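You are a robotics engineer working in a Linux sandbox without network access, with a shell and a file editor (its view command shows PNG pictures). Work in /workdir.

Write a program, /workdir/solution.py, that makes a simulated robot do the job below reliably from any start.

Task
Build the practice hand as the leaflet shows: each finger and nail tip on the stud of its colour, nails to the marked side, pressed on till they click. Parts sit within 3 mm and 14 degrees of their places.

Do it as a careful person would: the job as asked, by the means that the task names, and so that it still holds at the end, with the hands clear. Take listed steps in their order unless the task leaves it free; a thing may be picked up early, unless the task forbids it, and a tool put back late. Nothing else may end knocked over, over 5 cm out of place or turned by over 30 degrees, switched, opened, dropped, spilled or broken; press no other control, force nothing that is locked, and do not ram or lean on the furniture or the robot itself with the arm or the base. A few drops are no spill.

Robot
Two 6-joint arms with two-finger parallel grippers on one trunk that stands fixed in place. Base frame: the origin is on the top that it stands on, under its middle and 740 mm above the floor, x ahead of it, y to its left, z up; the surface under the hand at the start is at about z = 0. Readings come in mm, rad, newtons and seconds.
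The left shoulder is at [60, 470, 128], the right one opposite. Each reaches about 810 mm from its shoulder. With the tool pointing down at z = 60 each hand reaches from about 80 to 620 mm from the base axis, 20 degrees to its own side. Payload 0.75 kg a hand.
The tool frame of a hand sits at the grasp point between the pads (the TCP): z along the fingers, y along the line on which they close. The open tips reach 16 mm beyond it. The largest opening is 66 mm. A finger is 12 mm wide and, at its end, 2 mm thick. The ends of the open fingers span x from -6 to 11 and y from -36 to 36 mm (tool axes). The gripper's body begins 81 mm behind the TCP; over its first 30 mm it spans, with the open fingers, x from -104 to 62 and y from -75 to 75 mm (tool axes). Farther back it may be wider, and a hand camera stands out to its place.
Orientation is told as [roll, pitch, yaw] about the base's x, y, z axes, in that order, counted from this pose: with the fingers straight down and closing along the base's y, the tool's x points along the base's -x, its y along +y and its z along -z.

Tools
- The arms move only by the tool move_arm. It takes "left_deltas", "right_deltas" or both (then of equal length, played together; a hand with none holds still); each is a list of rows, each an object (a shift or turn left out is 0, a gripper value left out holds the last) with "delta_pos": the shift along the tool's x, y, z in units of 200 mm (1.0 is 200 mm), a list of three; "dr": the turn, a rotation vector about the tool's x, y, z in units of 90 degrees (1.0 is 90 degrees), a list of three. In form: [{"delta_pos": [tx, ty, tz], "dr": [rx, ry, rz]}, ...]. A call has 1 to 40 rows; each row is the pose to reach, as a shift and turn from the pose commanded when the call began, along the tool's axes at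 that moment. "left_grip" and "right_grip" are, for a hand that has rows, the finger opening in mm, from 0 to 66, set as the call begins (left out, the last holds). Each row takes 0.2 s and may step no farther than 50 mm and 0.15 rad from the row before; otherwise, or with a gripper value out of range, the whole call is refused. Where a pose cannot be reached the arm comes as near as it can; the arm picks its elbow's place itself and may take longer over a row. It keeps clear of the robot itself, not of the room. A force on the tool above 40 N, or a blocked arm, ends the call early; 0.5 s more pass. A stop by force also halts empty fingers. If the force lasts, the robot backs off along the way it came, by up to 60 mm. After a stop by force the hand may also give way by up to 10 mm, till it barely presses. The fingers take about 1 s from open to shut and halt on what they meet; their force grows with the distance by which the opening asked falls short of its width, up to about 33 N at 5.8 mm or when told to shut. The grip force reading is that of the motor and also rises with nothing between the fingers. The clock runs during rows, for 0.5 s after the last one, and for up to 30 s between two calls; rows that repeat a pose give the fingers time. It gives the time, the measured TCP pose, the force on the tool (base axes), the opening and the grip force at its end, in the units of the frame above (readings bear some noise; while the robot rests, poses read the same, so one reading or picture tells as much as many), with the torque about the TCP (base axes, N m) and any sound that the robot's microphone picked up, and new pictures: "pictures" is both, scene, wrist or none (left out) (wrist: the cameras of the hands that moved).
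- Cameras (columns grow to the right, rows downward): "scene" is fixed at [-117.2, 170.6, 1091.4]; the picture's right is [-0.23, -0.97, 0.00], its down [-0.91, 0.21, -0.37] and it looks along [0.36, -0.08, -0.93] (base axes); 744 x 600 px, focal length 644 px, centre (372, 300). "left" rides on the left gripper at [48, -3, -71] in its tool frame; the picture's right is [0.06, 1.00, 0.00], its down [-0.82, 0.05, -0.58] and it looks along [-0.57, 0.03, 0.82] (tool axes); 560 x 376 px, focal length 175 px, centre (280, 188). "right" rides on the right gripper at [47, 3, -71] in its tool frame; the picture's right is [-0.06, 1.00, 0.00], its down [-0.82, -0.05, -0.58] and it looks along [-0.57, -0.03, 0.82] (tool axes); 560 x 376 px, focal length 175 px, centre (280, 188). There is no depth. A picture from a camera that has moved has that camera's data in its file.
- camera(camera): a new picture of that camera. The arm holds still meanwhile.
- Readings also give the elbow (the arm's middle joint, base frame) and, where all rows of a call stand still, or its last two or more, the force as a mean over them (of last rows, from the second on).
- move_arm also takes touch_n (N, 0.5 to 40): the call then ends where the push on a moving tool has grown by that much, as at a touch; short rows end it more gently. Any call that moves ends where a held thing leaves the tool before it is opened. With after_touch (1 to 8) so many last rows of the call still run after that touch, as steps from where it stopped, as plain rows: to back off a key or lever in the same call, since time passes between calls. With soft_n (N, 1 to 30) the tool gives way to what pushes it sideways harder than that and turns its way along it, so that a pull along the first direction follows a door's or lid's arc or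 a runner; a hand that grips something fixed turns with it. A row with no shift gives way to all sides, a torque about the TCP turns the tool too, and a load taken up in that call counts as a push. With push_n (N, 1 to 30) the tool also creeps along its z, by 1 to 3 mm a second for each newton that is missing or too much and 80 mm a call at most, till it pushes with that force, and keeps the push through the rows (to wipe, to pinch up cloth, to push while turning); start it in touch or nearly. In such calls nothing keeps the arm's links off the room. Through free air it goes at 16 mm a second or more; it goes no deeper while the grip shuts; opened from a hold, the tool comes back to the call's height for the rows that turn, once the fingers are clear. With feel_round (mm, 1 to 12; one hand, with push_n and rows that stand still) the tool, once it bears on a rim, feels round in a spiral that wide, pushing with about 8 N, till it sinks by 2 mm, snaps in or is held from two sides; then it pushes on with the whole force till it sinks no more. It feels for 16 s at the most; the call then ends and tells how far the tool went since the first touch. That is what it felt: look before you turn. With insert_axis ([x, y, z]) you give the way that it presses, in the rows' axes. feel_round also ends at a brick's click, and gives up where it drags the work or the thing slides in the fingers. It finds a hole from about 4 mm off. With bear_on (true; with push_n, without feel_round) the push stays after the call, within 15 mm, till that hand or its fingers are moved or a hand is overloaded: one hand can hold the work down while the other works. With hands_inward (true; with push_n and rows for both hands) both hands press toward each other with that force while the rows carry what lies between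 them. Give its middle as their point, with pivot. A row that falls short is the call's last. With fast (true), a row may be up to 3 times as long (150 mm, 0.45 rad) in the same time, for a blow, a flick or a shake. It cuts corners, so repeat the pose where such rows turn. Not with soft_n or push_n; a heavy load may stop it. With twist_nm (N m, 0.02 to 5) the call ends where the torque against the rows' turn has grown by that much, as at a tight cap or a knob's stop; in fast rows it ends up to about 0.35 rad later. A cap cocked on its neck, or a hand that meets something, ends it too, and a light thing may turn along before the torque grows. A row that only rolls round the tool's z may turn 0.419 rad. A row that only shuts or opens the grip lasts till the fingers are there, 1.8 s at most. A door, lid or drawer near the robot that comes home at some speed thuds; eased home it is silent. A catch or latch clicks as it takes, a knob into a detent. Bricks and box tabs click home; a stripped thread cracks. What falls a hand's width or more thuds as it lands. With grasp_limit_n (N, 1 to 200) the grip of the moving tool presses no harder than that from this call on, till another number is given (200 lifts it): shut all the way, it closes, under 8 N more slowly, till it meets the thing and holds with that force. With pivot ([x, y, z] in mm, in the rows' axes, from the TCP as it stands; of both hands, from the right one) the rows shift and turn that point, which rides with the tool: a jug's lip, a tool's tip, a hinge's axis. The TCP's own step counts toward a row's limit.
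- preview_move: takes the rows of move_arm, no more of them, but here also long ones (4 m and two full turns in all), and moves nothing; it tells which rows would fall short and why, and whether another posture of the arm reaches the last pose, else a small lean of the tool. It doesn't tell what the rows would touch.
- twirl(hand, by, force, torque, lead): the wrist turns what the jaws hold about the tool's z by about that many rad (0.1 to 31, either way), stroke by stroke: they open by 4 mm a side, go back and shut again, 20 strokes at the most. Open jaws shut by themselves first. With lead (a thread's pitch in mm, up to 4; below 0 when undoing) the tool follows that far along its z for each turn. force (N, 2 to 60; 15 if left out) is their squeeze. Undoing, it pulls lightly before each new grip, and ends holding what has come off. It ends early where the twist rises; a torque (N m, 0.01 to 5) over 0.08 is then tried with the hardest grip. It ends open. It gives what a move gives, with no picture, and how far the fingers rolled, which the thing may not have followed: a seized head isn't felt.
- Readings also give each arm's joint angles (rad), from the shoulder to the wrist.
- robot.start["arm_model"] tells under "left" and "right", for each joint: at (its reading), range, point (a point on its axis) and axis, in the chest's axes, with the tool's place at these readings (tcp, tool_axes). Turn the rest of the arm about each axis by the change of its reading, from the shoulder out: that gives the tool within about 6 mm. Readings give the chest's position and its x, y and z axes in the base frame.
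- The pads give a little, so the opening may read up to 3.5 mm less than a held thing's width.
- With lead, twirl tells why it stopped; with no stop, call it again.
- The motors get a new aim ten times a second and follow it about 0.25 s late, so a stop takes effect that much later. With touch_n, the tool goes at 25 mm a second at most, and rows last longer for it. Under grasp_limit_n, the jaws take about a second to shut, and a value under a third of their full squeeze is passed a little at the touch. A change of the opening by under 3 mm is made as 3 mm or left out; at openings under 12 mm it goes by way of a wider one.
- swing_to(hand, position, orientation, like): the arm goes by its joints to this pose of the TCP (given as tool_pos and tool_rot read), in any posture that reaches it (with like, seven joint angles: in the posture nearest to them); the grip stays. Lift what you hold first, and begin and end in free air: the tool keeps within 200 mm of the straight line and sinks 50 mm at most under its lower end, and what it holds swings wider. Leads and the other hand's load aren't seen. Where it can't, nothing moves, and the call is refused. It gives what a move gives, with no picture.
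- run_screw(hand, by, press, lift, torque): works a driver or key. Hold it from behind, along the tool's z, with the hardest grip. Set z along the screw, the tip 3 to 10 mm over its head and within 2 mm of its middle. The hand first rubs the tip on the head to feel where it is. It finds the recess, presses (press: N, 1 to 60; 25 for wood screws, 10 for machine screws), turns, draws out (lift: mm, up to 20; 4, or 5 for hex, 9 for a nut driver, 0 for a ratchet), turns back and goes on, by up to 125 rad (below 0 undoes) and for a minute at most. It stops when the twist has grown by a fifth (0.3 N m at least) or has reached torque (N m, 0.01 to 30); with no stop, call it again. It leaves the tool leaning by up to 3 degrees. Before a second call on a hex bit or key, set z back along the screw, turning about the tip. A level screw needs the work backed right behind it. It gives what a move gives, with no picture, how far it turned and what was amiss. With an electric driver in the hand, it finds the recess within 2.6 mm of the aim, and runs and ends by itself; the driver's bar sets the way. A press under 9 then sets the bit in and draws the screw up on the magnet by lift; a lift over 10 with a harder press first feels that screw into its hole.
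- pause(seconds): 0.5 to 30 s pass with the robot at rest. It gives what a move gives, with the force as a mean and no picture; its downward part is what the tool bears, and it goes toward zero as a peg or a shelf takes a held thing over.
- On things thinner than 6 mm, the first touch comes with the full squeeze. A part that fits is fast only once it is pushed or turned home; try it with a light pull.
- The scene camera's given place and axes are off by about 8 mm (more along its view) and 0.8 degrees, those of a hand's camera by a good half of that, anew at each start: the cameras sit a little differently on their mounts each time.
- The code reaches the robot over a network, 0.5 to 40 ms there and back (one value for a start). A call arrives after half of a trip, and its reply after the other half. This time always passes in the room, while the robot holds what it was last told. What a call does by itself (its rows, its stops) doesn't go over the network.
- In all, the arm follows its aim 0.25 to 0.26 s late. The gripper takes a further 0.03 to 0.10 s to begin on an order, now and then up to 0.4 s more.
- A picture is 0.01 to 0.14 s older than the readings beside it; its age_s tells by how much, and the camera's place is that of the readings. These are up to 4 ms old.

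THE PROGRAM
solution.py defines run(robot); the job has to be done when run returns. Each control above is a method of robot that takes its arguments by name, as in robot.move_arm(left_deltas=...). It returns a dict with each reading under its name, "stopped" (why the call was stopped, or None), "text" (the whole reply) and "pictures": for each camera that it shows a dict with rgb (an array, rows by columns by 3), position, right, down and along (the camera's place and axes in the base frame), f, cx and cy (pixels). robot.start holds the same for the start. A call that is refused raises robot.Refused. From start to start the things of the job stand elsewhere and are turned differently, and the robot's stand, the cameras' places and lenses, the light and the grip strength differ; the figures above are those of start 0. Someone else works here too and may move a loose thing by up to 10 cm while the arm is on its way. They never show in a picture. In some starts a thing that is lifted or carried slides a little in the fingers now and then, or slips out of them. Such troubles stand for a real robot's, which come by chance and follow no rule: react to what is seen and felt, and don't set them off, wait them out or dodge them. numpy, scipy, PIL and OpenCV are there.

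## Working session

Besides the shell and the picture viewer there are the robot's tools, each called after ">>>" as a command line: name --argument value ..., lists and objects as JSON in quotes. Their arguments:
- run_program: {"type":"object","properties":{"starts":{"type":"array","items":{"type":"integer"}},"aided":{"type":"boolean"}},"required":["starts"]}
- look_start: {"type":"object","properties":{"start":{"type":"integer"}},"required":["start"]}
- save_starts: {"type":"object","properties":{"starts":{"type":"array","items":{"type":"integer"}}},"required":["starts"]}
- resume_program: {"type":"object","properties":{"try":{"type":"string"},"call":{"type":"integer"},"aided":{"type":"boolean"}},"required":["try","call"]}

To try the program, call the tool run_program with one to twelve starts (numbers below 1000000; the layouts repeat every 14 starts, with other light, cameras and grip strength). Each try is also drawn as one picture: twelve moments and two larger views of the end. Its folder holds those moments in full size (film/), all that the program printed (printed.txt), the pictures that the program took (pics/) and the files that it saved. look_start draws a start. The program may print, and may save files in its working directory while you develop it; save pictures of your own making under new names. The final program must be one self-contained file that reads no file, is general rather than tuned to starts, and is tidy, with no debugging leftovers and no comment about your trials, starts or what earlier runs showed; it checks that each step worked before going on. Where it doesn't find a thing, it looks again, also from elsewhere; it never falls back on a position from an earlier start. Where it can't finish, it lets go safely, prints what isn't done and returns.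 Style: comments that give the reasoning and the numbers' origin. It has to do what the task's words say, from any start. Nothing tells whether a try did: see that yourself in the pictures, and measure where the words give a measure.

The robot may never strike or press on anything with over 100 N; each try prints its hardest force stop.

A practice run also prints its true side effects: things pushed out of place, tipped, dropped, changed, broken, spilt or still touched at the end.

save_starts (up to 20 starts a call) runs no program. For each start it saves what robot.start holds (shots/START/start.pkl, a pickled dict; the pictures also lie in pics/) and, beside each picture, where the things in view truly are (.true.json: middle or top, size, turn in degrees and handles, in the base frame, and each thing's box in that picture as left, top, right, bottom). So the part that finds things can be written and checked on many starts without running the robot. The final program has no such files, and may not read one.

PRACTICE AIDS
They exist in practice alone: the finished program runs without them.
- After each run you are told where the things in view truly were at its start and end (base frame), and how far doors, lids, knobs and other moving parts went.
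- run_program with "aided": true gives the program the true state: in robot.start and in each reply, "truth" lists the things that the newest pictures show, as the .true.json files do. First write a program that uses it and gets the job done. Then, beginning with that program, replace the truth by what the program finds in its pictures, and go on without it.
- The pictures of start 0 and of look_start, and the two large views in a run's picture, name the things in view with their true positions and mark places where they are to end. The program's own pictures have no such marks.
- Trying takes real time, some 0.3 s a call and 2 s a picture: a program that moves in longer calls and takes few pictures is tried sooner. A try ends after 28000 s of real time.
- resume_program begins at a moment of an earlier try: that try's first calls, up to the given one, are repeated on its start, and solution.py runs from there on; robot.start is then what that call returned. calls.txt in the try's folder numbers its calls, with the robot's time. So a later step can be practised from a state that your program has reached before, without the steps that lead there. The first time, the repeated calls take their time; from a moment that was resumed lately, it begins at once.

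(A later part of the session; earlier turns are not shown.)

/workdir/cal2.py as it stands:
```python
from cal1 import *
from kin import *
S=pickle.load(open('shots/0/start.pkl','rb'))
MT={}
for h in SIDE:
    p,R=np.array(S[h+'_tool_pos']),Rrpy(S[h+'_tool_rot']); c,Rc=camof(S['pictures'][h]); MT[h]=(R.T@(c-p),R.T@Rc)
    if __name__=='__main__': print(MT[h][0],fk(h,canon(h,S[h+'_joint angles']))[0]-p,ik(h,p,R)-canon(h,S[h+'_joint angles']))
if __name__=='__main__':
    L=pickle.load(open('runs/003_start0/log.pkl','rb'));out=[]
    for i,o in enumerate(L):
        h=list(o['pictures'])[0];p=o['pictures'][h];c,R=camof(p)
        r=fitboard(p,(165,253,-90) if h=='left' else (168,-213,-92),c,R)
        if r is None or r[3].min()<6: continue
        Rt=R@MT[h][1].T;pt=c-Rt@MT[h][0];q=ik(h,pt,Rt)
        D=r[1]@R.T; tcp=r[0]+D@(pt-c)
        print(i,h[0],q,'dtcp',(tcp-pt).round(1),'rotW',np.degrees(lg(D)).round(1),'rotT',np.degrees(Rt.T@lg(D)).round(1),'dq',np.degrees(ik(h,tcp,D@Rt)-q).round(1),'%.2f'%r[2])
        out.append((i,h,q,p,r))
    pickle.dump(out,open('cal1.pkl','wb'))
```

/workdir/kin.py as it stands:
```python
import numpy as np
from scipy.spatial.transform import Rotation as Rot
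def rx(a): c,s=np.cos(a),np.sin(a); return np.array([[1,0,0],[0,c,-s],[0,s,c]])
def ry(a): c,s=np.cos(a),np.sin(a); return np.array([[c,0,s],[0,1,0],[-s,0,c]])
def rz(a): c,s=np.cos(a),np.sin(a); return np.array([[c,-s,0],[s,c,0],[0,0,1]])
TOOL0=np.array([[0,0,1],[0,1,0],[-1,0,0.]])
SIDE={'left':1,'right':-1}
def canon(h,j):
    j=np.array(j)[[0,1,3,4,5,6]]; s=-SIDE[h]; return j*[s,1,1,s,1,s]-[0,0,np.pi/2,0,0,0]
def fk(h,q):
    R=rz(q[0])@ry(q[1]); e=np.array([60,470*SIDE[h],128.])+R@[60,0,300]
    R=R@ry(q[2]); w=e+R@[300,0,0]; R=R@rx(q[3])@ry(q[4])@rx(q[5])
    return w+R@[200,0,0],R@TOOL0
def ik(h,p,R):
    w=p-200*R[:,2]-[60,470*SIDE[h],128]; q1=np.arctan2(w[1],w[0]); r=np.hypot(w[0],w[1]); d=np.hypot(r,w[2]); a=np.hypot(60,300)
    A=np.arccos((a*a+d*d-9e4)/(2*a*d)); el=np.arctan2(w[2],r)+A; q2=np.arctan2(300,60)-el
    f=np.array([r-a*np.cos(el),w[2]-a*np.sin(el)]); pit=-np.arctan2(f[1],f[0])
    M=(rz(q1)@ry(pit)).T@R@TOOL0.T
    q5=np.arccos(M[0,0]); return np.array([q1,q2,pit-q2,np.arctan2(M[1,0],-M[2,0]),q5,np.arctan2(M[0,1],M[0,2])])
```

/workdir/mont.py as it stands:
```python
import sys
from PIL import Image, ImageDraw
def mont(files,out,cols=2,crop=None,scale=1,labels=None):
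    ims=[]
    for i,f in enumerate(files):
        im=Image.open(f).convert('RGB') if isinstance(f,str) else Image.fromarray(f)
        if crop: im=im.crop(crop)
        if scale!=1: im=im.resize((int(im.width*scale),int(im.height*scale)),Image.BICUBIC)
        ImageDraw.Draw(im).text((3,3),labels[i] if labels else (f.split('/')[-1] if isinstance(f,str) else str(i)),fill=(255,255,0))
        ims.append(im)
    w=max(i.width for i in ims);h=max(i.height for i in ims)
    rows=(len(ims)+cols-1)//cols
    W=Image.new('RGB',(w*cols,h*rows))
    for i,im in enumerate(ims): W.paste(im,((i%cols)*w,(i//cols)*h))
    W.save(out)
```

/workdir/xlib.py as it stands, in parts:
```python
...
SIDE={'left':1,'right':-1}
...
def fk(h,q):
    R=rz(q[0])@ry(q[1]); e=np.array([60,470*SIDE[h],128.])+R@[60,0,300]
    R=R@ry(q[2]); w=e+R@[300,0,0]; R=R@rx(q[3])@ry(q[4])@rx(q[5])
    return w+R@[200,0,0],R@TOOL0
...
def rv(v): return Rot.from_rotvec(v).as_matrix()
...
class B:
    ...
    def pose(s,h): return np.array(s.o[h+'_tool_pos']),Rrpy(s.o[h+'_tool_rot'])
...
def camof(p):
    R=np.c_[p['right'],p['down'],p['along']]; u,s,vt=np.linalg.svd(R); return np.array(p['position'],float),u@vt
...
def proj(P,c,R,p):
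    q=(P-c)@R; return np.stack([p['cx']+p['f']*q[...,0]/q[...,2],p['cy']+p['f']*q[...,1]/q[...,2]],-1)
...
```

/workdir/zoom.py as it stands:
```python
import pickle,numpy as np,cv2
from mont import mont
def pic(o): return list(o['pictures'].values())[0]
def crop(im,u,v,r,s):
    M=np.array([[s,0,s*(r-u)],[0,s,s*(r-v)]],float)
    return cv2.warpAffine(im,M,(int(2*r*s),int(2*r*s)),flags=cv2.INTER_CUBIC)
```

>>> run_program --starts '[1,2,3,4,5,6,7]' --aided true

```text
start 1: the program ran to its end; ended at 48 s after 39 calls; force stops 0; side effects: none; picture: runs/006_start1/film.png
truly, at the start (base frame, mm): practice hand stand middle [175.0, 3.0, 57.0], turned 150.0 degrees; practice thumb middle [354.0, 197.0, 10.0], turned 6.0 degrees; nail tip middle [312.0, -266.0, 9.0], turned 166.0 degrees; yellow banded finger middle [209.0, 154.0, 8.0], turned -98.0 degrees; nail tip middle [163.0, -110.0, 9.0], turned -89.0 degrees; green banded finger middle [15.0, 262.0, 9.0], turned 160.0 degrees; nail tip middle [307.0, -315.0, 9.0], turned 32.0 degrees; blue banded finger middle [156.0, 128.0, 8.0], turned 59.0 degrees; nail tip middle [187.0, -218.0, 34.0], turned 52.0 degrees; purple banded finger middle [37.0, 224.0, 8.0], turned 180.0 degrees; nail tip middle [122.0, -285.0, 33.0], turned -84.0 degrees; practice hand parts board middle [176.0, -258.0, 10.0], turned -104.0 degrees; practice hand parts board middle [165.0, 253.0, 10.0], turned -90.0 degrees; practice hand leaflet middle [456.0, 131.0, 133.0], turned -100.0 degrees; towel middle [420.0, 779.0, 20.0], its own corners [[342.0, 677.0, 22.0], [396.0, 792.0, 2.0], [340.0, 905.0, 8.0], [535.0, 748.0, 3.0]], 36% lying open; tray middle [170.0, 767.0, 11.0], turned -90.0 degrees
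truly, at the end (base frame, mm): practice hand stand middle [175.0, 3.0, 57.0], turned 150.0 degrees; practice thumb middle [354.0, 197.0, 10.0], turned 6.0 degrees; nail tip middle [312.0, -266.0, 9.0], turned 166.0 degrees; yellow banded finger middle [209.0, 154.0, 8.0], turned -98.0 degrees; nail tip middle [163.0, -110.0, 9.0], turned -89.0 degrees; green banded finger middle [15.0, 262.0, 9.0], turned 160.0 degrees; nail tip middle [307.0, -315.0, 9.0], turned 32.0 degrees; blue banded finger middle [156.0, 128.0, 8.0], turned 59.0 degrees; nail tip middle [187.0, -218.0, 34.0], turned 52.0 degrees; purple banded finger middle [37.0, 224.0, 8.0], turned 180.0 degrees; nail tip middle [122.0, -285.0, 33.0], turned -84.0 degrees; practice hand parts board middle [176.0, -258.0, 10.0], turned -104.0 degrees; practice hand parts board middle [165.0, 253.0, 10.0], turned -90.0 degrees; practice hand leaflet middle [456.0, 131.0, 133.0], turned -100.0 degrees

start 2: the program ran to its end; ended at 48 s after 39 calls; force stops 0; side effects: none; picture: runs/006_start2/film.png
truly, at the start (base frame, mm): practice hand stand middle [147.0, -27.0, 57.0], turned -82.0 degrees; practice thumb middle [63.0, 184.0, 35.0], turned -96.0 degrees; nail tip middle [5.0, -204.0, 8.0], turned 11.0 degrees; yellow banded finger middle [51.0, 112.0, 8.0], turned -87.0 degrees; nail tip middle [54.0, -220.0, 34.0], turned -93.0 degrees; green banded finger middle [196.0, 251.0, 47.0], turned -116.0 degrees; nail tip middle [119.0, -170.0, 8.0], turned 101.0 degrees; blue banded finger middle [-14.0, 283.0, 8.0], turned -18.0 degrees; nail tip middle [227.0, -170.0, 7.0], turned 95.0 degrees; nail tip middle [-20.0, -296.0, 6.0], turned 157.0 degrees; towel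 middle [370.0, 729.0, 20.0], its own corners [[293.0, 627.0, 22.0], [347.0, 742.0, 2.0], [290.0, 855.0, 8.0], [485.0, 698.0, 3.0]], 36% lying open; practice hand parts board middle [132.0, -265.0, 10.0], turned -93.0 degrees; practice hand leaflet middle [419.0, -73.0, 133.0], turned -93.0 degrees; tray middle [120.0, 717.0, 11.0], turned -90.0 degrees; practice hand parts board middle [112.0, 219.0, 10.0], turned -96.0 degrees
truly, at the end (base frame, mm): practice hand stand middle [147.0, -27.0, 57.0], turned -82.0 degrees; practice thumb middle [63.0, 184.0, 35.0], turned -96.0 degrees; nail tip middle [5.0, -204.0, 8.0], turned 11.0 degrees; yellow banded finger middle [51.0, 112.0, 8.0], turned -87.0 degrees; nail tip middle [54.0, -220.0, 34.0], turned -93.0 degrees; green banded finger middle [196.0, 251.0, 47.0], turned -116.0 degrees; nail tip middle [119.0, -170.0, 8.0], turned 101.0 degrees; blue banded finger middle [-14.0, 283.0, 8.0], turned -18.0 degrees; nail tip middle [227.0, -170.0, 7.0], turned 95.0 degrees; purple banded finger middle [262.0, 301.0, 7.0], turned 33.0 degrees; nail tip middle [-20.0, -296.0, 6.0], turned 157.0 degrees; practice hand parts board middle [132.0, -265.0, 10.0], turned -93.0 degrees; practice hand parts board middle [112.0, 219.0, 10.0], turned -96.0 degrees; tray middle [120.0, 717.0, 11.0], turned -90.0 degrees; towel middle [370.0, 729.0, 20.0], its own corners [[293.0, 627.0, 22.0], [347.0, 742.0, 2.0], [290.0, 855.0, 8.0], [485.0, 698.0, 3.0]], 36% lying open; practice hand leaflet middle [419.0, -73.0, 133.0], turned -93.0 degrees

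start 3: the program ran to its end; ended at 48 s after 39 calls; force stops 0; side effects: none; picture: runs/006_start3/film.png
truly, at the start (base frame, mm): practice hand stand middle [257.0, 44.0, 57.0], turned -116.0 degrees; practice thumb middle [295.0, 300.0, 10.0], turned -169.0 degrees; nail tip middle [273.0, -346.0, 10.0], turned 136.0 degrees; yellow banded finger middle [208.0, 205.0, 42.0], turned -53.0 degrees; nail tip middle [80.0, -148.0, 7.0], turned -79.0 degrees; green banded finger middle [245.0, 286.0, 47.0], turned -108.0 degrees; nail tip middle [154.0, -126.0, 7.0], turned -77.0 degrees; blue banded finger middle [28.0, 197.0, 8.0], turned -173.0 degrees; nail tip middle [228.0, -177.0, 34.0], turned -156.0 degrees; purple banded finger middle [125.0, 203.0, 37.0], turned -111.0 degrees; nail tip middle [203.0, -127.0, 6.0], turned -98.0 degrees; practice hand parts board middle [156.0, -229.0, 10.0], turned -81.0 degrees; practice hand parts board middle [166.0, 244.0, 10.0], turned -88.0 degrees; towel middle [420.0, 779.0, 20.0], its own corners [[342.0, 677.0, 22.0], [396.0, 792.0, 2.0], [340.0, 905.0, 8.0], [535.0, 748.0, 3.0]], 36% lying open
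truly, at the end (base frame, mm): practice hand stand middle [257.0, 44.0, 57.0], turned -116.0 degrees; practice thumb middle [295.0, 300.0, 10.0], turned -169.0 degrees; nail tip middle [273.0, -346.0, 10.0], turned 136.0 degrees; yellow banded finger middle [208.0, 205.0, 42.0], turned -53.0 degrees; nail tip middle [80.0, -148.0, 7.0], turned -79.0 degrees; green banded finger middle [245.0, 286.0, 47.0], turned -108.0 degrees; nail tip middle [154.0, -126.0, 7.0], turned -77.0 degrees; blue banded finger middle [28.0, 197.0, 8.0], turned -173.0 degrees; nail tip middle [228.0, -177.0, 34.0], turned -156.0 degrees; purple banded finger middle [125.0, 203.0, 37.0], turned -111.0 degrees; nail tip middle [203.0, -127.0, 6.0], turned -98.0 degrees; practice hand parts board middle [166.0, 244.0, 10.0], turned -88.0 degrees; practice hand parts board middle [156.0, -229.0, 10.0], turned -81.0 degrees

start 4: the program ran to its end; ended at 47 s after 39 calls; force stops 0; side effects: none; picture: runs/006_start4/film.png
truly, at the start (base frame, mm): practice hand stand middle [167.0, 33.0, 57.0], turned -71.0 degrees; practice thumb middle [79.0, 137.0, 10.0], turned -123.0 degrees; nail tip middle [205.0, -257.0, 36.0], turned -120.0 degrees; yellow banded finger middle [136.0, 351.0, 8.0], turned 84.0 degrees; nail tip middle [132.0, -96.0, 7.0], turned -62.0 degrees; green banded finger middle [248.0, 274.0, 47.0], turned -119.0 degrees; nail tip middle [220.0, -122.0, 7.0], turned 121.0 degrees; blue banded finger middle [25.0, 288.0, 16.0], turned 99.0 degrees; nail tip middle [198.0, -319.0, 7.0], turned -51.0 degrees; purple banded finger middle [114.0, 214.0, 37.0], turned -54.0 degrees; nail tip middle [122.0, -320.0, 6.0], turned -99.0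 degrees; practice hand parts board middle [165.0, -217.0, 10.0], turned -90.0 degrees; practice hand leaflet middle [489.0, -89.0, 133.0], turned -106.0 degrees; towel middle [420.0, 779.0, 20.0], its own corners [[342.0, 677.0, 22.0], [396.0, 792.0, 2.0], [340.0, 905.0, 8.0], [535.0, 748.0, 3.0]], 36% lying open; practice hand parts board middle [162.0, 247.0, 10.0], turned -99.0 degrees
truly, at the end (base frame, mm): practice hand stand middle [167.0, 33.0, 57.0], turned -71.0 degrees; practice thumb middle [79.0, 137.0, 10.0], turned -123.0 degrees; nail tip middle [205.0, -257.0, 36.0], turned -120.0 degrees; yellow banded finger middle [136.0, 351.0, 8.0], turned 84.0 degrees; nail tip middle [132.0, -96.0, 7.0], turned -62.0 degrees; green banded finger middle [248.0, 274.0, 47.0], turned -119.0 degrees; nail tip middle [220.0, -122.0, 7.0], turned 121.0 degrees; blue banded finger middle [25.0, 288.0, 16.0], turned 99.0 degrees; nail tip middle [198.0, -319.0, 7.0], turned -51.0 degrees; purple banded finger middle [114.0, 214.0, 37.0], turned -54.0 degrees; nail tip middle [122.0, -320.0, 6.0], turned -99.0 degrees; practice hand parts board middle [162.0, 247.0, 10.0], turned -99.0 degrees; practice hand parts board middle [165.0, -217.0, 10.0], turned -90.0 degrees

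start 5: the program ran to its end; ended at 48 s after 39 calls; force stops 0; side effects: none; picture: runs/006_start5/film.png
truly, at the start (base frame, mm): practice hand stand middle [188.0, -30.0, 57.0], turned 102.0 degrees; practice thumb middle [30.0, 123.0, 10.0], turned -180.0 degrees; nail tip middle [31.0, -207.0, 8.0], turned 27.0 degrees; yellow banded finger middle [214.0, 99.0, 8.0], turned -96.0 degrees; nail tip middle [35.0, -274.0, 8.0], turned 172.0 degrees; green banded finger middle [155.0, 300.0, 9.0], turned 87.0 degrees; blue banded finger middle [106.0, 92.0, 8.0], turned -105.0 degrees; nail tip middle [245.0, -227.0, 34.0], turned -165.0 degrees; purple banded finger middle [37.0, 292.0, 8.0], turned -180.0 degrees; nail tip middle [287.0, -175.0, 6.0], turned -161.0 degrees; practice hand parts board middle [165.0, -267.0, 10.0], turned -90.0 degrees; towel middle [420.0, 729.0, 20.0], its own corners [[343.0, 627.0, 22.0], [397.0, 742.0, 2.0], [340.0, 855.0, 8.0], [535.0, 698.0, 3.0]], 36% lying open; tray middle [170.0, 717.0, 11.0], turned -90.0 degrees; practice hand parts board middle [165.0, 203.0, 10.0], turned -90.0 degrees; practice hand leaflet middle [497.0, -9.0, 133.0], turned -83.0 degrees
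truly, at the end (base frame, mm): practice hand stand middle [188.0, -30.0, 57.0], turned 102.0 degrees; practice thumb middle [30.0, 123.0, 10.0], turned -180.0 degrees; nail tip middle [31.0, -207.0, 8.0], turned 27.0 degrees; yellow banded finger middle [214.0, 99.0, 8.0], turned -96.0 degrees; nail tip middle [35.0, -274.0, 8.0], turned 172.0 degrees; green banded finger middle [155.0, 300.0, 9.0], turned 87.0 degrees; nail tip middle [187.0, -362.0, 9.0], turned 90.0 degrees; blue banded finger middle [106.0, 92.0, 8.0], turned -105.0 degrees; nail tip middle [245.0, -227.0, 34.0], turned -165.0 degrees; purple banded finger middle [37.0, 292.0, 8.0], turned -180.0 degrees; nail tip middle [287.0, -175.0, 6.0], turned -161.0 degrees; practice hand parts board middle [165.0, -267.0, 10.0], turned -90.0 degrees; practice hand parts board middle [165.0, 203.0, 10.0], turned -90.0 degrees; tray middle [170.0, 717.0, 11.0], turned -90.0 degrees

start 6: the program ran to its end; ended at 48 s after 39 calls; force stops 0; side effects: none; picture: runs/006_start6/film.png
truly, at the start (base frame, mm): practice hand stand middle [152.0, 24.0, 57.0], turned -90.0 degrees; practice thumb middle [126.0, 206.0, 35.0], turned -87.0 degrees; nail tip middle [203.0, -257.0, 36.0], turned -121.0 degrees; yellow banded finger middle [211.0, 210.0, 42.0], turned -52.0 degrees; nail tip middle [44.0, -310.0, 7.0], turned -88.0 degrees; green banded finger middle [249.0, 349.0, 9.0], turned 86.0 degrees; nail tip middle [304.0, -144.0, 9.0], turned 2.0 degrees; blue banded finger middle [189.0, 359.0, 8.0], turned 90.0 degrees; nail tip middle [60.0, -101.0, 8.0], turned -74.0 degrees; purple banded finger middle [301.0, 256.0, 7.0], turned 6.0 degrees; nail tip middle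 [245.0, -179.0, 33.0], turned 31.0 degrees; practice hand parts board middle [163.0, -217.0, 10.0], turned -91.0 degrees; towel middle [420.0, 779.0, 20.0], its own corners [[343.0, 677.0, 22.0], [397.0, 792.0, 2.0], [340.0, 905.0, 8.0], [535.0, 748.0, 3.0]], 36% lying open; practice hand parts board middle [169.0, 248.0, 10.0], turned -87.0 degrees
truly, at the end (base frame, mm): practice hand stand middle [152.0, 24.0, 57.0], turned -90.0 degrees; practice thumb middle [126.0, 206.0, 35.0], turned -87.0 degrees; nail tip middle [203.0, -257.0, 36.0], turned -121.0 degrees; yellow banded finger middle [211.0, 210.0, 42.0], turned -52.0 degrees; nail tip middle [44.0, -310.0, 7.0], turned -88.0 degrees; green banded finger middle [249.0, 349.0, 9.0], turned 86.0 degrees; nail tip middle [304.0, -144.0, 9.0], turned 2.0 degrees; blue banded finger middle [189.0, 359.0, 8.0], turned 90.0 degrees; nail tip middle [60.0, -101.0, 8.0], turned -74.0 degrees; purple banded finger middle [301.0, 256.0, 7.0], turned 6.0 degrees; nail tip middle [245.0, -179.0, 33.0], turned 31.0 degrees; practice hand parts board middle [169.0, 248.0, 10.0], turned -87.0 degrees; practice hand parts board middle [163.0, -217.0, 10.0], turned -91.0 degrees

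start 7: the program ran to its end; ended at 48 s after 39 calls; force stops 0; side effects: none; picture: runs/006_start7/film.png
truly, at the start (base frame, mm): practice hand stand middle [199.0, 26.0, 57.0], turned -103.0 degrees; practice thumb middle [112.0, 202.0, 35.0], turned -94.0 degrees; nail tip middle [303.0, -284.0, 8.0], turned -5.0 degrees; yellow banded finger middle [264.0, 325.0, 8.0], turned 89.0 degrees; nail tip middle [268.0, -112.0, 7.0], turned 79.0 degrees; green banded finger middle [242.0, 273.0, 47.0], turned -114.0 degrees; nail tip middle [27.0, -211.0, 8.0], turned 158.0 degrees; blue banded finger middle [24.0, 196.0, 8.0], turned -19.0 degrees; nail tip middle [181.0, -340.0, 8.0], turned -81.0 degrees; purple banded finger middle [128.0, 336.0, 7.0], turned 95.0 degrees; nail tip middle [162.0, -177.0, 33.0], turned -65.0 degrees; towel middle [420.0, 779.0, 20.0], its own corners [[342.0, 677.0, 22.0], [396.0, 792.0, 2.0], [340.0, 905.0, 8.0], [535.0, 748.0, 3.0]], 36% lying open; practice hand parts board middle [165.0, -217.0, 10.0], turned -90.0 degrees; practice hand parts board middle [159.0, 238.0, 10.0], turned -94.0 degrees
truly, at the end (base frame, mm): practice hand stand middle [199.0, 26.0, 57.0], turned -103.0 degrees; practice thumb middle [112.0, 202.0, 35.0], turned -94.0 degrees; nail tip middle [303.0, -284.0, 8.0], turned -5.0 degrees; yellow banded finger middle [264.0, 325.0, 8.0], turned 89.0 degrees; nail tip middle [268.0, -112.0, 7.0], turned 79.0 degrees; green banded finger middle [242.0, 273.0, 47.0], turned -114.0 degrees; nail tip middle [27.0, -211.0, 8.0], turned 158.0 degrees; blue banded finger middle [24.0, 196.0, 8.0], turned -19.0 degrees; nail tip middle [181.0, -340.0, 8.0], turned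 -81.0 degrees; purple banded finger middle [128.0, 336.0, 7.0], turned 95.0 degrees; nail tip middle [162.0, -177.0, 33.0], turned -65.0 degrees; practice hand parts board middle [159.0, 238.0, 10.0], turned -94.0 degrees; practice hand parts board middle [165.0, -217.0, 10.0], turned -90.0 degrees
```

```bash
cd /workdir
python3 - <<'E'
from zoom import *
ims=[]
for s in (1,4):
    L=pickle.load(open(f'runs/006_start{s}/log.pkl','rb'))
    ims+=[pic(o)['rgb'] for o in (L[:8] if s==1 else L[8:16])]
mont(ims,'v/a.png',4,scale=.72)
E
```

```text
(no output)
```

View /workdir/v/a.png

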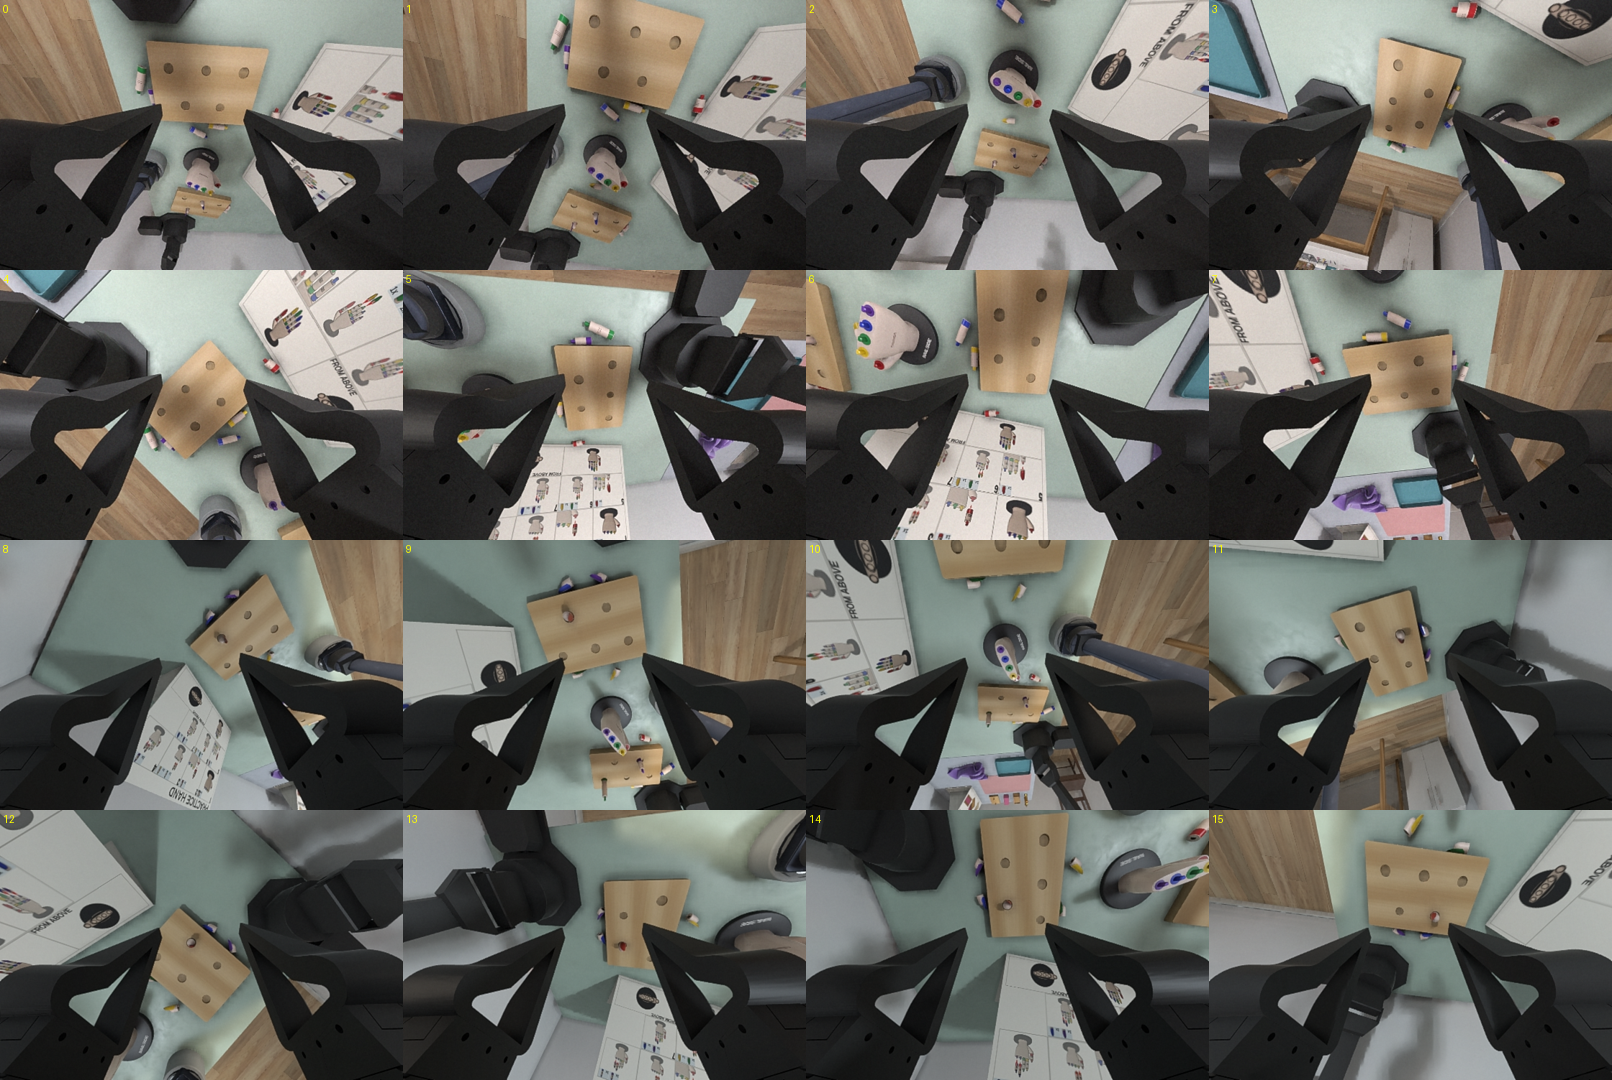

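```bash
cd /workdir; python3 - <<'E'
from xlib import *
from scipy.ndimage import gaussian_filter
for s in range(1,8):
    L=pickle.load(open(f'runs/006_start{s}/log.pkl','rb'))
    for h in SIDE:
        out=[];ya=[]
        for o in L[:-1]:
            if h not in o['pictures']: continue
            p=o['pictures'][h]; im=cv2.GaussianBlur(p['rgb'].astype(np.float32),(0,0),1.5)[:200]+1
            a=np.log(im[...,0]/im[...,1]);b=np.log(im[...,2]/im[...,1]);ok=im[...,1]>60
            H,xe,ye=np.histogram2d(a[ok],b[ok],bins=160,range=[[-.8,.8],[-.8,.8]]);H=gaussian_filter(H,1)
            i,j=np.unravel_index(H[:80].argmax(),(80,160)); k,l=np.unravel_index(H[90:,:60].argmax(),(70,60))
            out.append([xe[i],ye[j],xe[90+k],ye[l],np.median(im[...,1][(abs(a-xe[i])<.03)&(abs(b-ye[j])<.03)&ok])]); ya.append(o[h+'_tool_rot'][2])
        out=np.array(out); print(s,h[0],np.median(out,0),out.std(0),np.degrees(ya[:2]).round(), 'noise',np.median(abs(p['rgb'][:150,:,1].astype(float)-cv2.GaussianBlur(p['rgb'][:150,:,1].astype(float),(0,0),1.5))).round(2))
E
python3 - <<'E'
import os;os.chdir('/workdir')
from cal2 import *
D=pickle.load(open('cal1.pkl','rb'))
for h in SIDE:
    dd=[d for d in D if d[1]==h and d[0] not in(56,)]
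    def res(x):
        o=[]
        for d in dd:
            p,R=fk(h,d[2]+x[:6]/100); c=p+R@(MT[h][0]+x[6:9])+x[12:15]; Rc=R@rv(x[9:12]/100)@MT[h][1]
            b=np.array([60,470*SIDE[h],0]);T=rv([x[15]/100,x[16]/100,0]);c=b+T@(c-b);Rc=T@Rc
            P,M,n=d[4][4:]; q=(P-c)@Rc; u=q[:,:2]/q[:,2:]; r2=(u*u).sum(1)[:,None]
            uv=[280+x[19],188+x[20]]+175.4*(1+x[17]/100)*u*(1+x[18]/100*r2)
            o.append(((uv-M)*n).sum(1)[::3])
        return np.r_[np.concatenate(o),x[:6]*.1,x[6:9]*.3,x[9:12]*1,x[12:]*.3]
    r=least_squares(res,np.zeros(21),loss='soft_l1',f_scale=.5);print(h,r.x,np.median(abs(r.fun)))
E
```

```text
1 l [ -0.08  -0.06   0.19  -0.25 179.26] [ 0.    0.    0.02  0.03 14.69] [-89. -80.] noise 1.76
1 r [ -0.05  -0.08   0.22  -0.27 133.63] [0.01 0.   0.02 0.03 9.87] [46. 80.] noise 1.11
2 l [ -0.08  -0.12   0.18  -0.32 170.63] [ 0.    0.    0.01  0.01 10.23] [-89. -80.] noise 1.15
2 r [ -0.08  -0.11   0.16  -0.3  155.12] [ 0.01  0.    0.01  0.02 16.66] [89. 80.] noise 0.93
3 l [ -0.05  -0.09   0.23  -0.28 165.19] [ 0.01  0.01  0.03  0.03 13.76] [-89. -80.] noise 1.36
3 r [-0.26 -0.52  0.15 -0.21   nan] [0.36 0.21 0.   0.    nan] [49. 80.] noise 0.93
4 l [ -0.12  -0.05   0.16  -0.24 155.16] [ 0.01  0.01  0.02  0.03 10.24] [-89. -80.] noise 1.36
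4 r [ -0.09  -0.05   0.15  -0.25 139.27] [ 0.06  0.02  0.02  0.02 18.89] [50. 80.] noise 0.89
5 l [ -0.08  -0.07   0.18  -0.26 196.69] [ 0.01  0.01  0.01  0.02 13.56] [-89. -80.] noise 1.28
5 r [ -0.11  -0.04   0.14  -0.22 172.12] [0.   0.   0.01 0.01 5.89] [89. 80.] noise 0.9
6 l [ -0.05  -0.05   0.19  -0.24 201.07] [ 0.01  0.    0.01  0.01 11.08] [-89. -80.] noise 0.96
6 r [ -0.09  -0.04   0.15  -0.21 183.08] [ 0.    0.01  0.01  0.01 10.34] [43. 80.] noise 1.64
7 l [ -0.13  -0.02   0.13  -0.21 164.27] [ 0.01  0.    0.01  0.02 12.99] [-89. -80.] noise 1.36
7 r [ -0.13  -0.02   0.14  -0.21 161.86] [0.   0.   0.01 0.02 3.37] [47. 80.] noise 0.98
left [ -3.78  -0.81   0.73   8.62   6.43 -10.04   2.99  -3.    -4.27   0.19   0.84   0.01  16.17  -1.79  -1.9    1.07  -0.59   0.35   0.11  -0.15   0.38] 0.26780244098347805
right [-1.03  0.29 -0.55  1.45 -0.65 -0.16  2.95  1.97 -0.36 -0.38 -1.06 -0.05 -3.43  0.22  1.31  0.07  0.03 -0.25 -0.9   0.36  0.78] 0.23029302731584367
numpy/_core/fromnumeric.py:3860: RuntimeWarning: Mean of empty slice.
  return _methods._mean(a, axis=axis, dtype=dtype,
numpy/_core/_methods.py:144: RuntimeWarning: invalid value encountered in divide
  ret = ret.dtype.type(ret / rcount)
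```

```bash
cd /workdir; python3 - <<'E'
from xlib import *
L=pickle.load(open(f'runs/006_start1/log.pkl','rb'))
print(L[8]['text'][300:]); print(L[9]['right_joint angles'])
E
sed -n 20,26p runs/006_start1/calls.txt; cat runs/006_start1/printed.txt
```

```text
left_elbow: [-34.9, 496.8, 417.0]
right_tool_pos: [229.3, -341.2, 288.6]
right_tool_rot: [0.003, 0.032, 0.803]
right_force: [0.2, -1.2, -3.1]
right_mean force: [-0.62, -0.51, -2.74]
right_moment: [0.01, -0.06, 0.05]
right_grip_width: 66.0
right_gripper_force: 0.1
right_joint angles: [0.651, -0.44, 0.0, 1.798, -0.002, 1.817, -0.152]
right_elbow: [1.0, -514.9, 425.1]
right joints allow a turn about the tool's z of: [3.142, -2.793]
the right upper arm leant on something, up to 9 N
chest position: [-0.0, -0.1, 128.0]
chest axes: [[1.0, 0.0, 0.0], [0.0, 1.0, -0.0001], [0.0, 0.0001, 1.0]]
hardest press of base, trunk or arm so far: 41 N
stops so far: 2
[1.295, 0.021, 0.0, 1.55, -0.028, 1.85, -0.106]
20 24.8 s move_arm
21 26.2 s swing_to
22 27.2 s swing_to
23 27.9 s move_arm
24 29.4 s swing_to
25 30.1 s move_arm
26 31.5 s swing_to
```

```bash
cd /workdir; python3 - <<'E'
from xlib import *
import re
for s in range(1,8):
    L=pickle.load(open(f'runs/006_start{s}/log.pkl','rb'))
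    for o in L[:-1]:
        if 'leant' in o['text']: print(s,o['right_elbow'],o['right_joint angles'][:2],re.findall('.*leant.*',o['text']))
ims=[]
for s,box in ((7,(444,0,744,380)),(5,(444,0,744,380)),(3,(444,0,744,380)),(12,(444,0,744,380))):
    p=pickle.load(open(f'shots/{s}/start.pkl','rb'))['pictures']['scene']; c,R=camof(p); im=p['rgb'].copy()
    dy=-50 if s==5 else 0
    for y,col in ((-550,(255,0,0)),(-600,(0,255,0))):
        for z in (0,400,450):
            for x in range(-200,700,50):
                u=proj(np.array([x,y+dy,z]),c,R,p); cv2.circle(im,(int(u[0]),int(u[1])),2 if x==0 else 1,col,-1)
    ims.append(im[box[1]:box[3],box[0]:box[2]])
mont(ims,'v/a.png',4,scale=1.4)
E
```

```text
1 [1.0, -514.9, 425.1] [0.651, -0.44] ['the right upper arm leant on something, up to 9 N']
3 [-2.0, -519.8, 423.0] [0.681, -0.461] ['the right upper arm leant on something, up to 5 N']
4 [-1.0, -521.0, 423.0] [0.696, -0.459] ['the right upper arm leant on something, up to 9 N']
6 [-1.0, -513.0, 425.0] [0.613, -0.443] ['the right upper arm leant on something, up to 7 N']
7 [-1.0, -518.9, 424.0] [0.675, -0.456] ['the right upper arm leant on something, up to 7 N']
```

View /workdir/v/a.png

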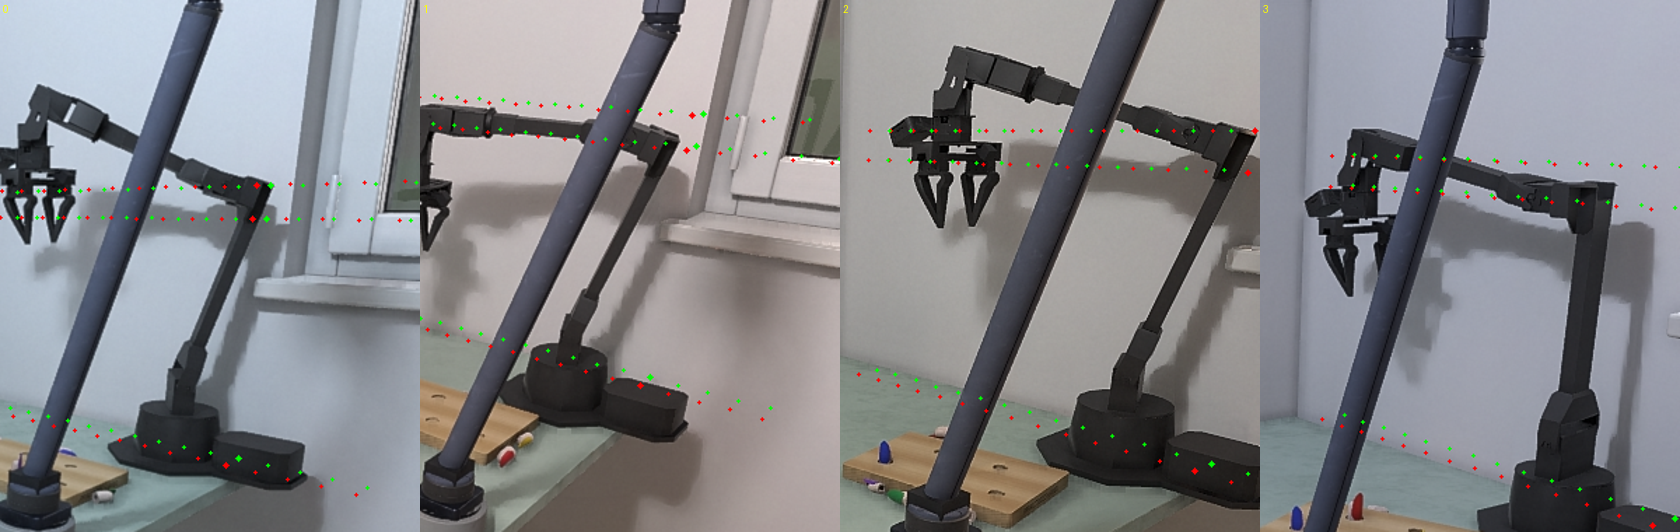

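```bash
cd /workdir; python3 - <<'E'
from xlib import *
A=np.zeros((3,3));b=np.zeros(3)
for s,u,v in((7,626,200),(5,617,158.6),(3,720.4,178.6)):
    p=pickle.load(open(f'shots/{s}/start.pkl','rb'))['pictures']['scene']; c,R=camof(p); c=c+[0,50*(s==5),0]
    d=R@[(u-372)/p['f'],(v-300)/p['f'],1];d/=np.linalg.norm(d);M=np.eye(3)-np.outer(d,d);A+=M;b+=M@c
print('sill corner',np.linalg.solve(A,b))
L=pickle.load(open('runs/005_start0/log.pkl','rb'))
ims=[]
for i in(36,38,40,42):
    im=np.clip(L[i]['pictures']['right']['rgb']*1.0,0,255);im=(255*(im/255)**.6).astype(np.uint8)
    im=cv2.resize(im[130:376,130:430],None,fx=2.5,fy=2.5,interpolation=cv2.INTER_CUBIC)
    for u in range(140,430,20):
        for v in range(140,376,20): cv2.circle(im,(int((u-130)*2.5),int((v-130)*2.5)),1+(u%100==0 and v%100==0),(255,0,255),-1)
    ims.append(im)
mont(ims,'v/a.png',2)
E
```

```text
sill corner [  -8.   -519.31  304.23]
```

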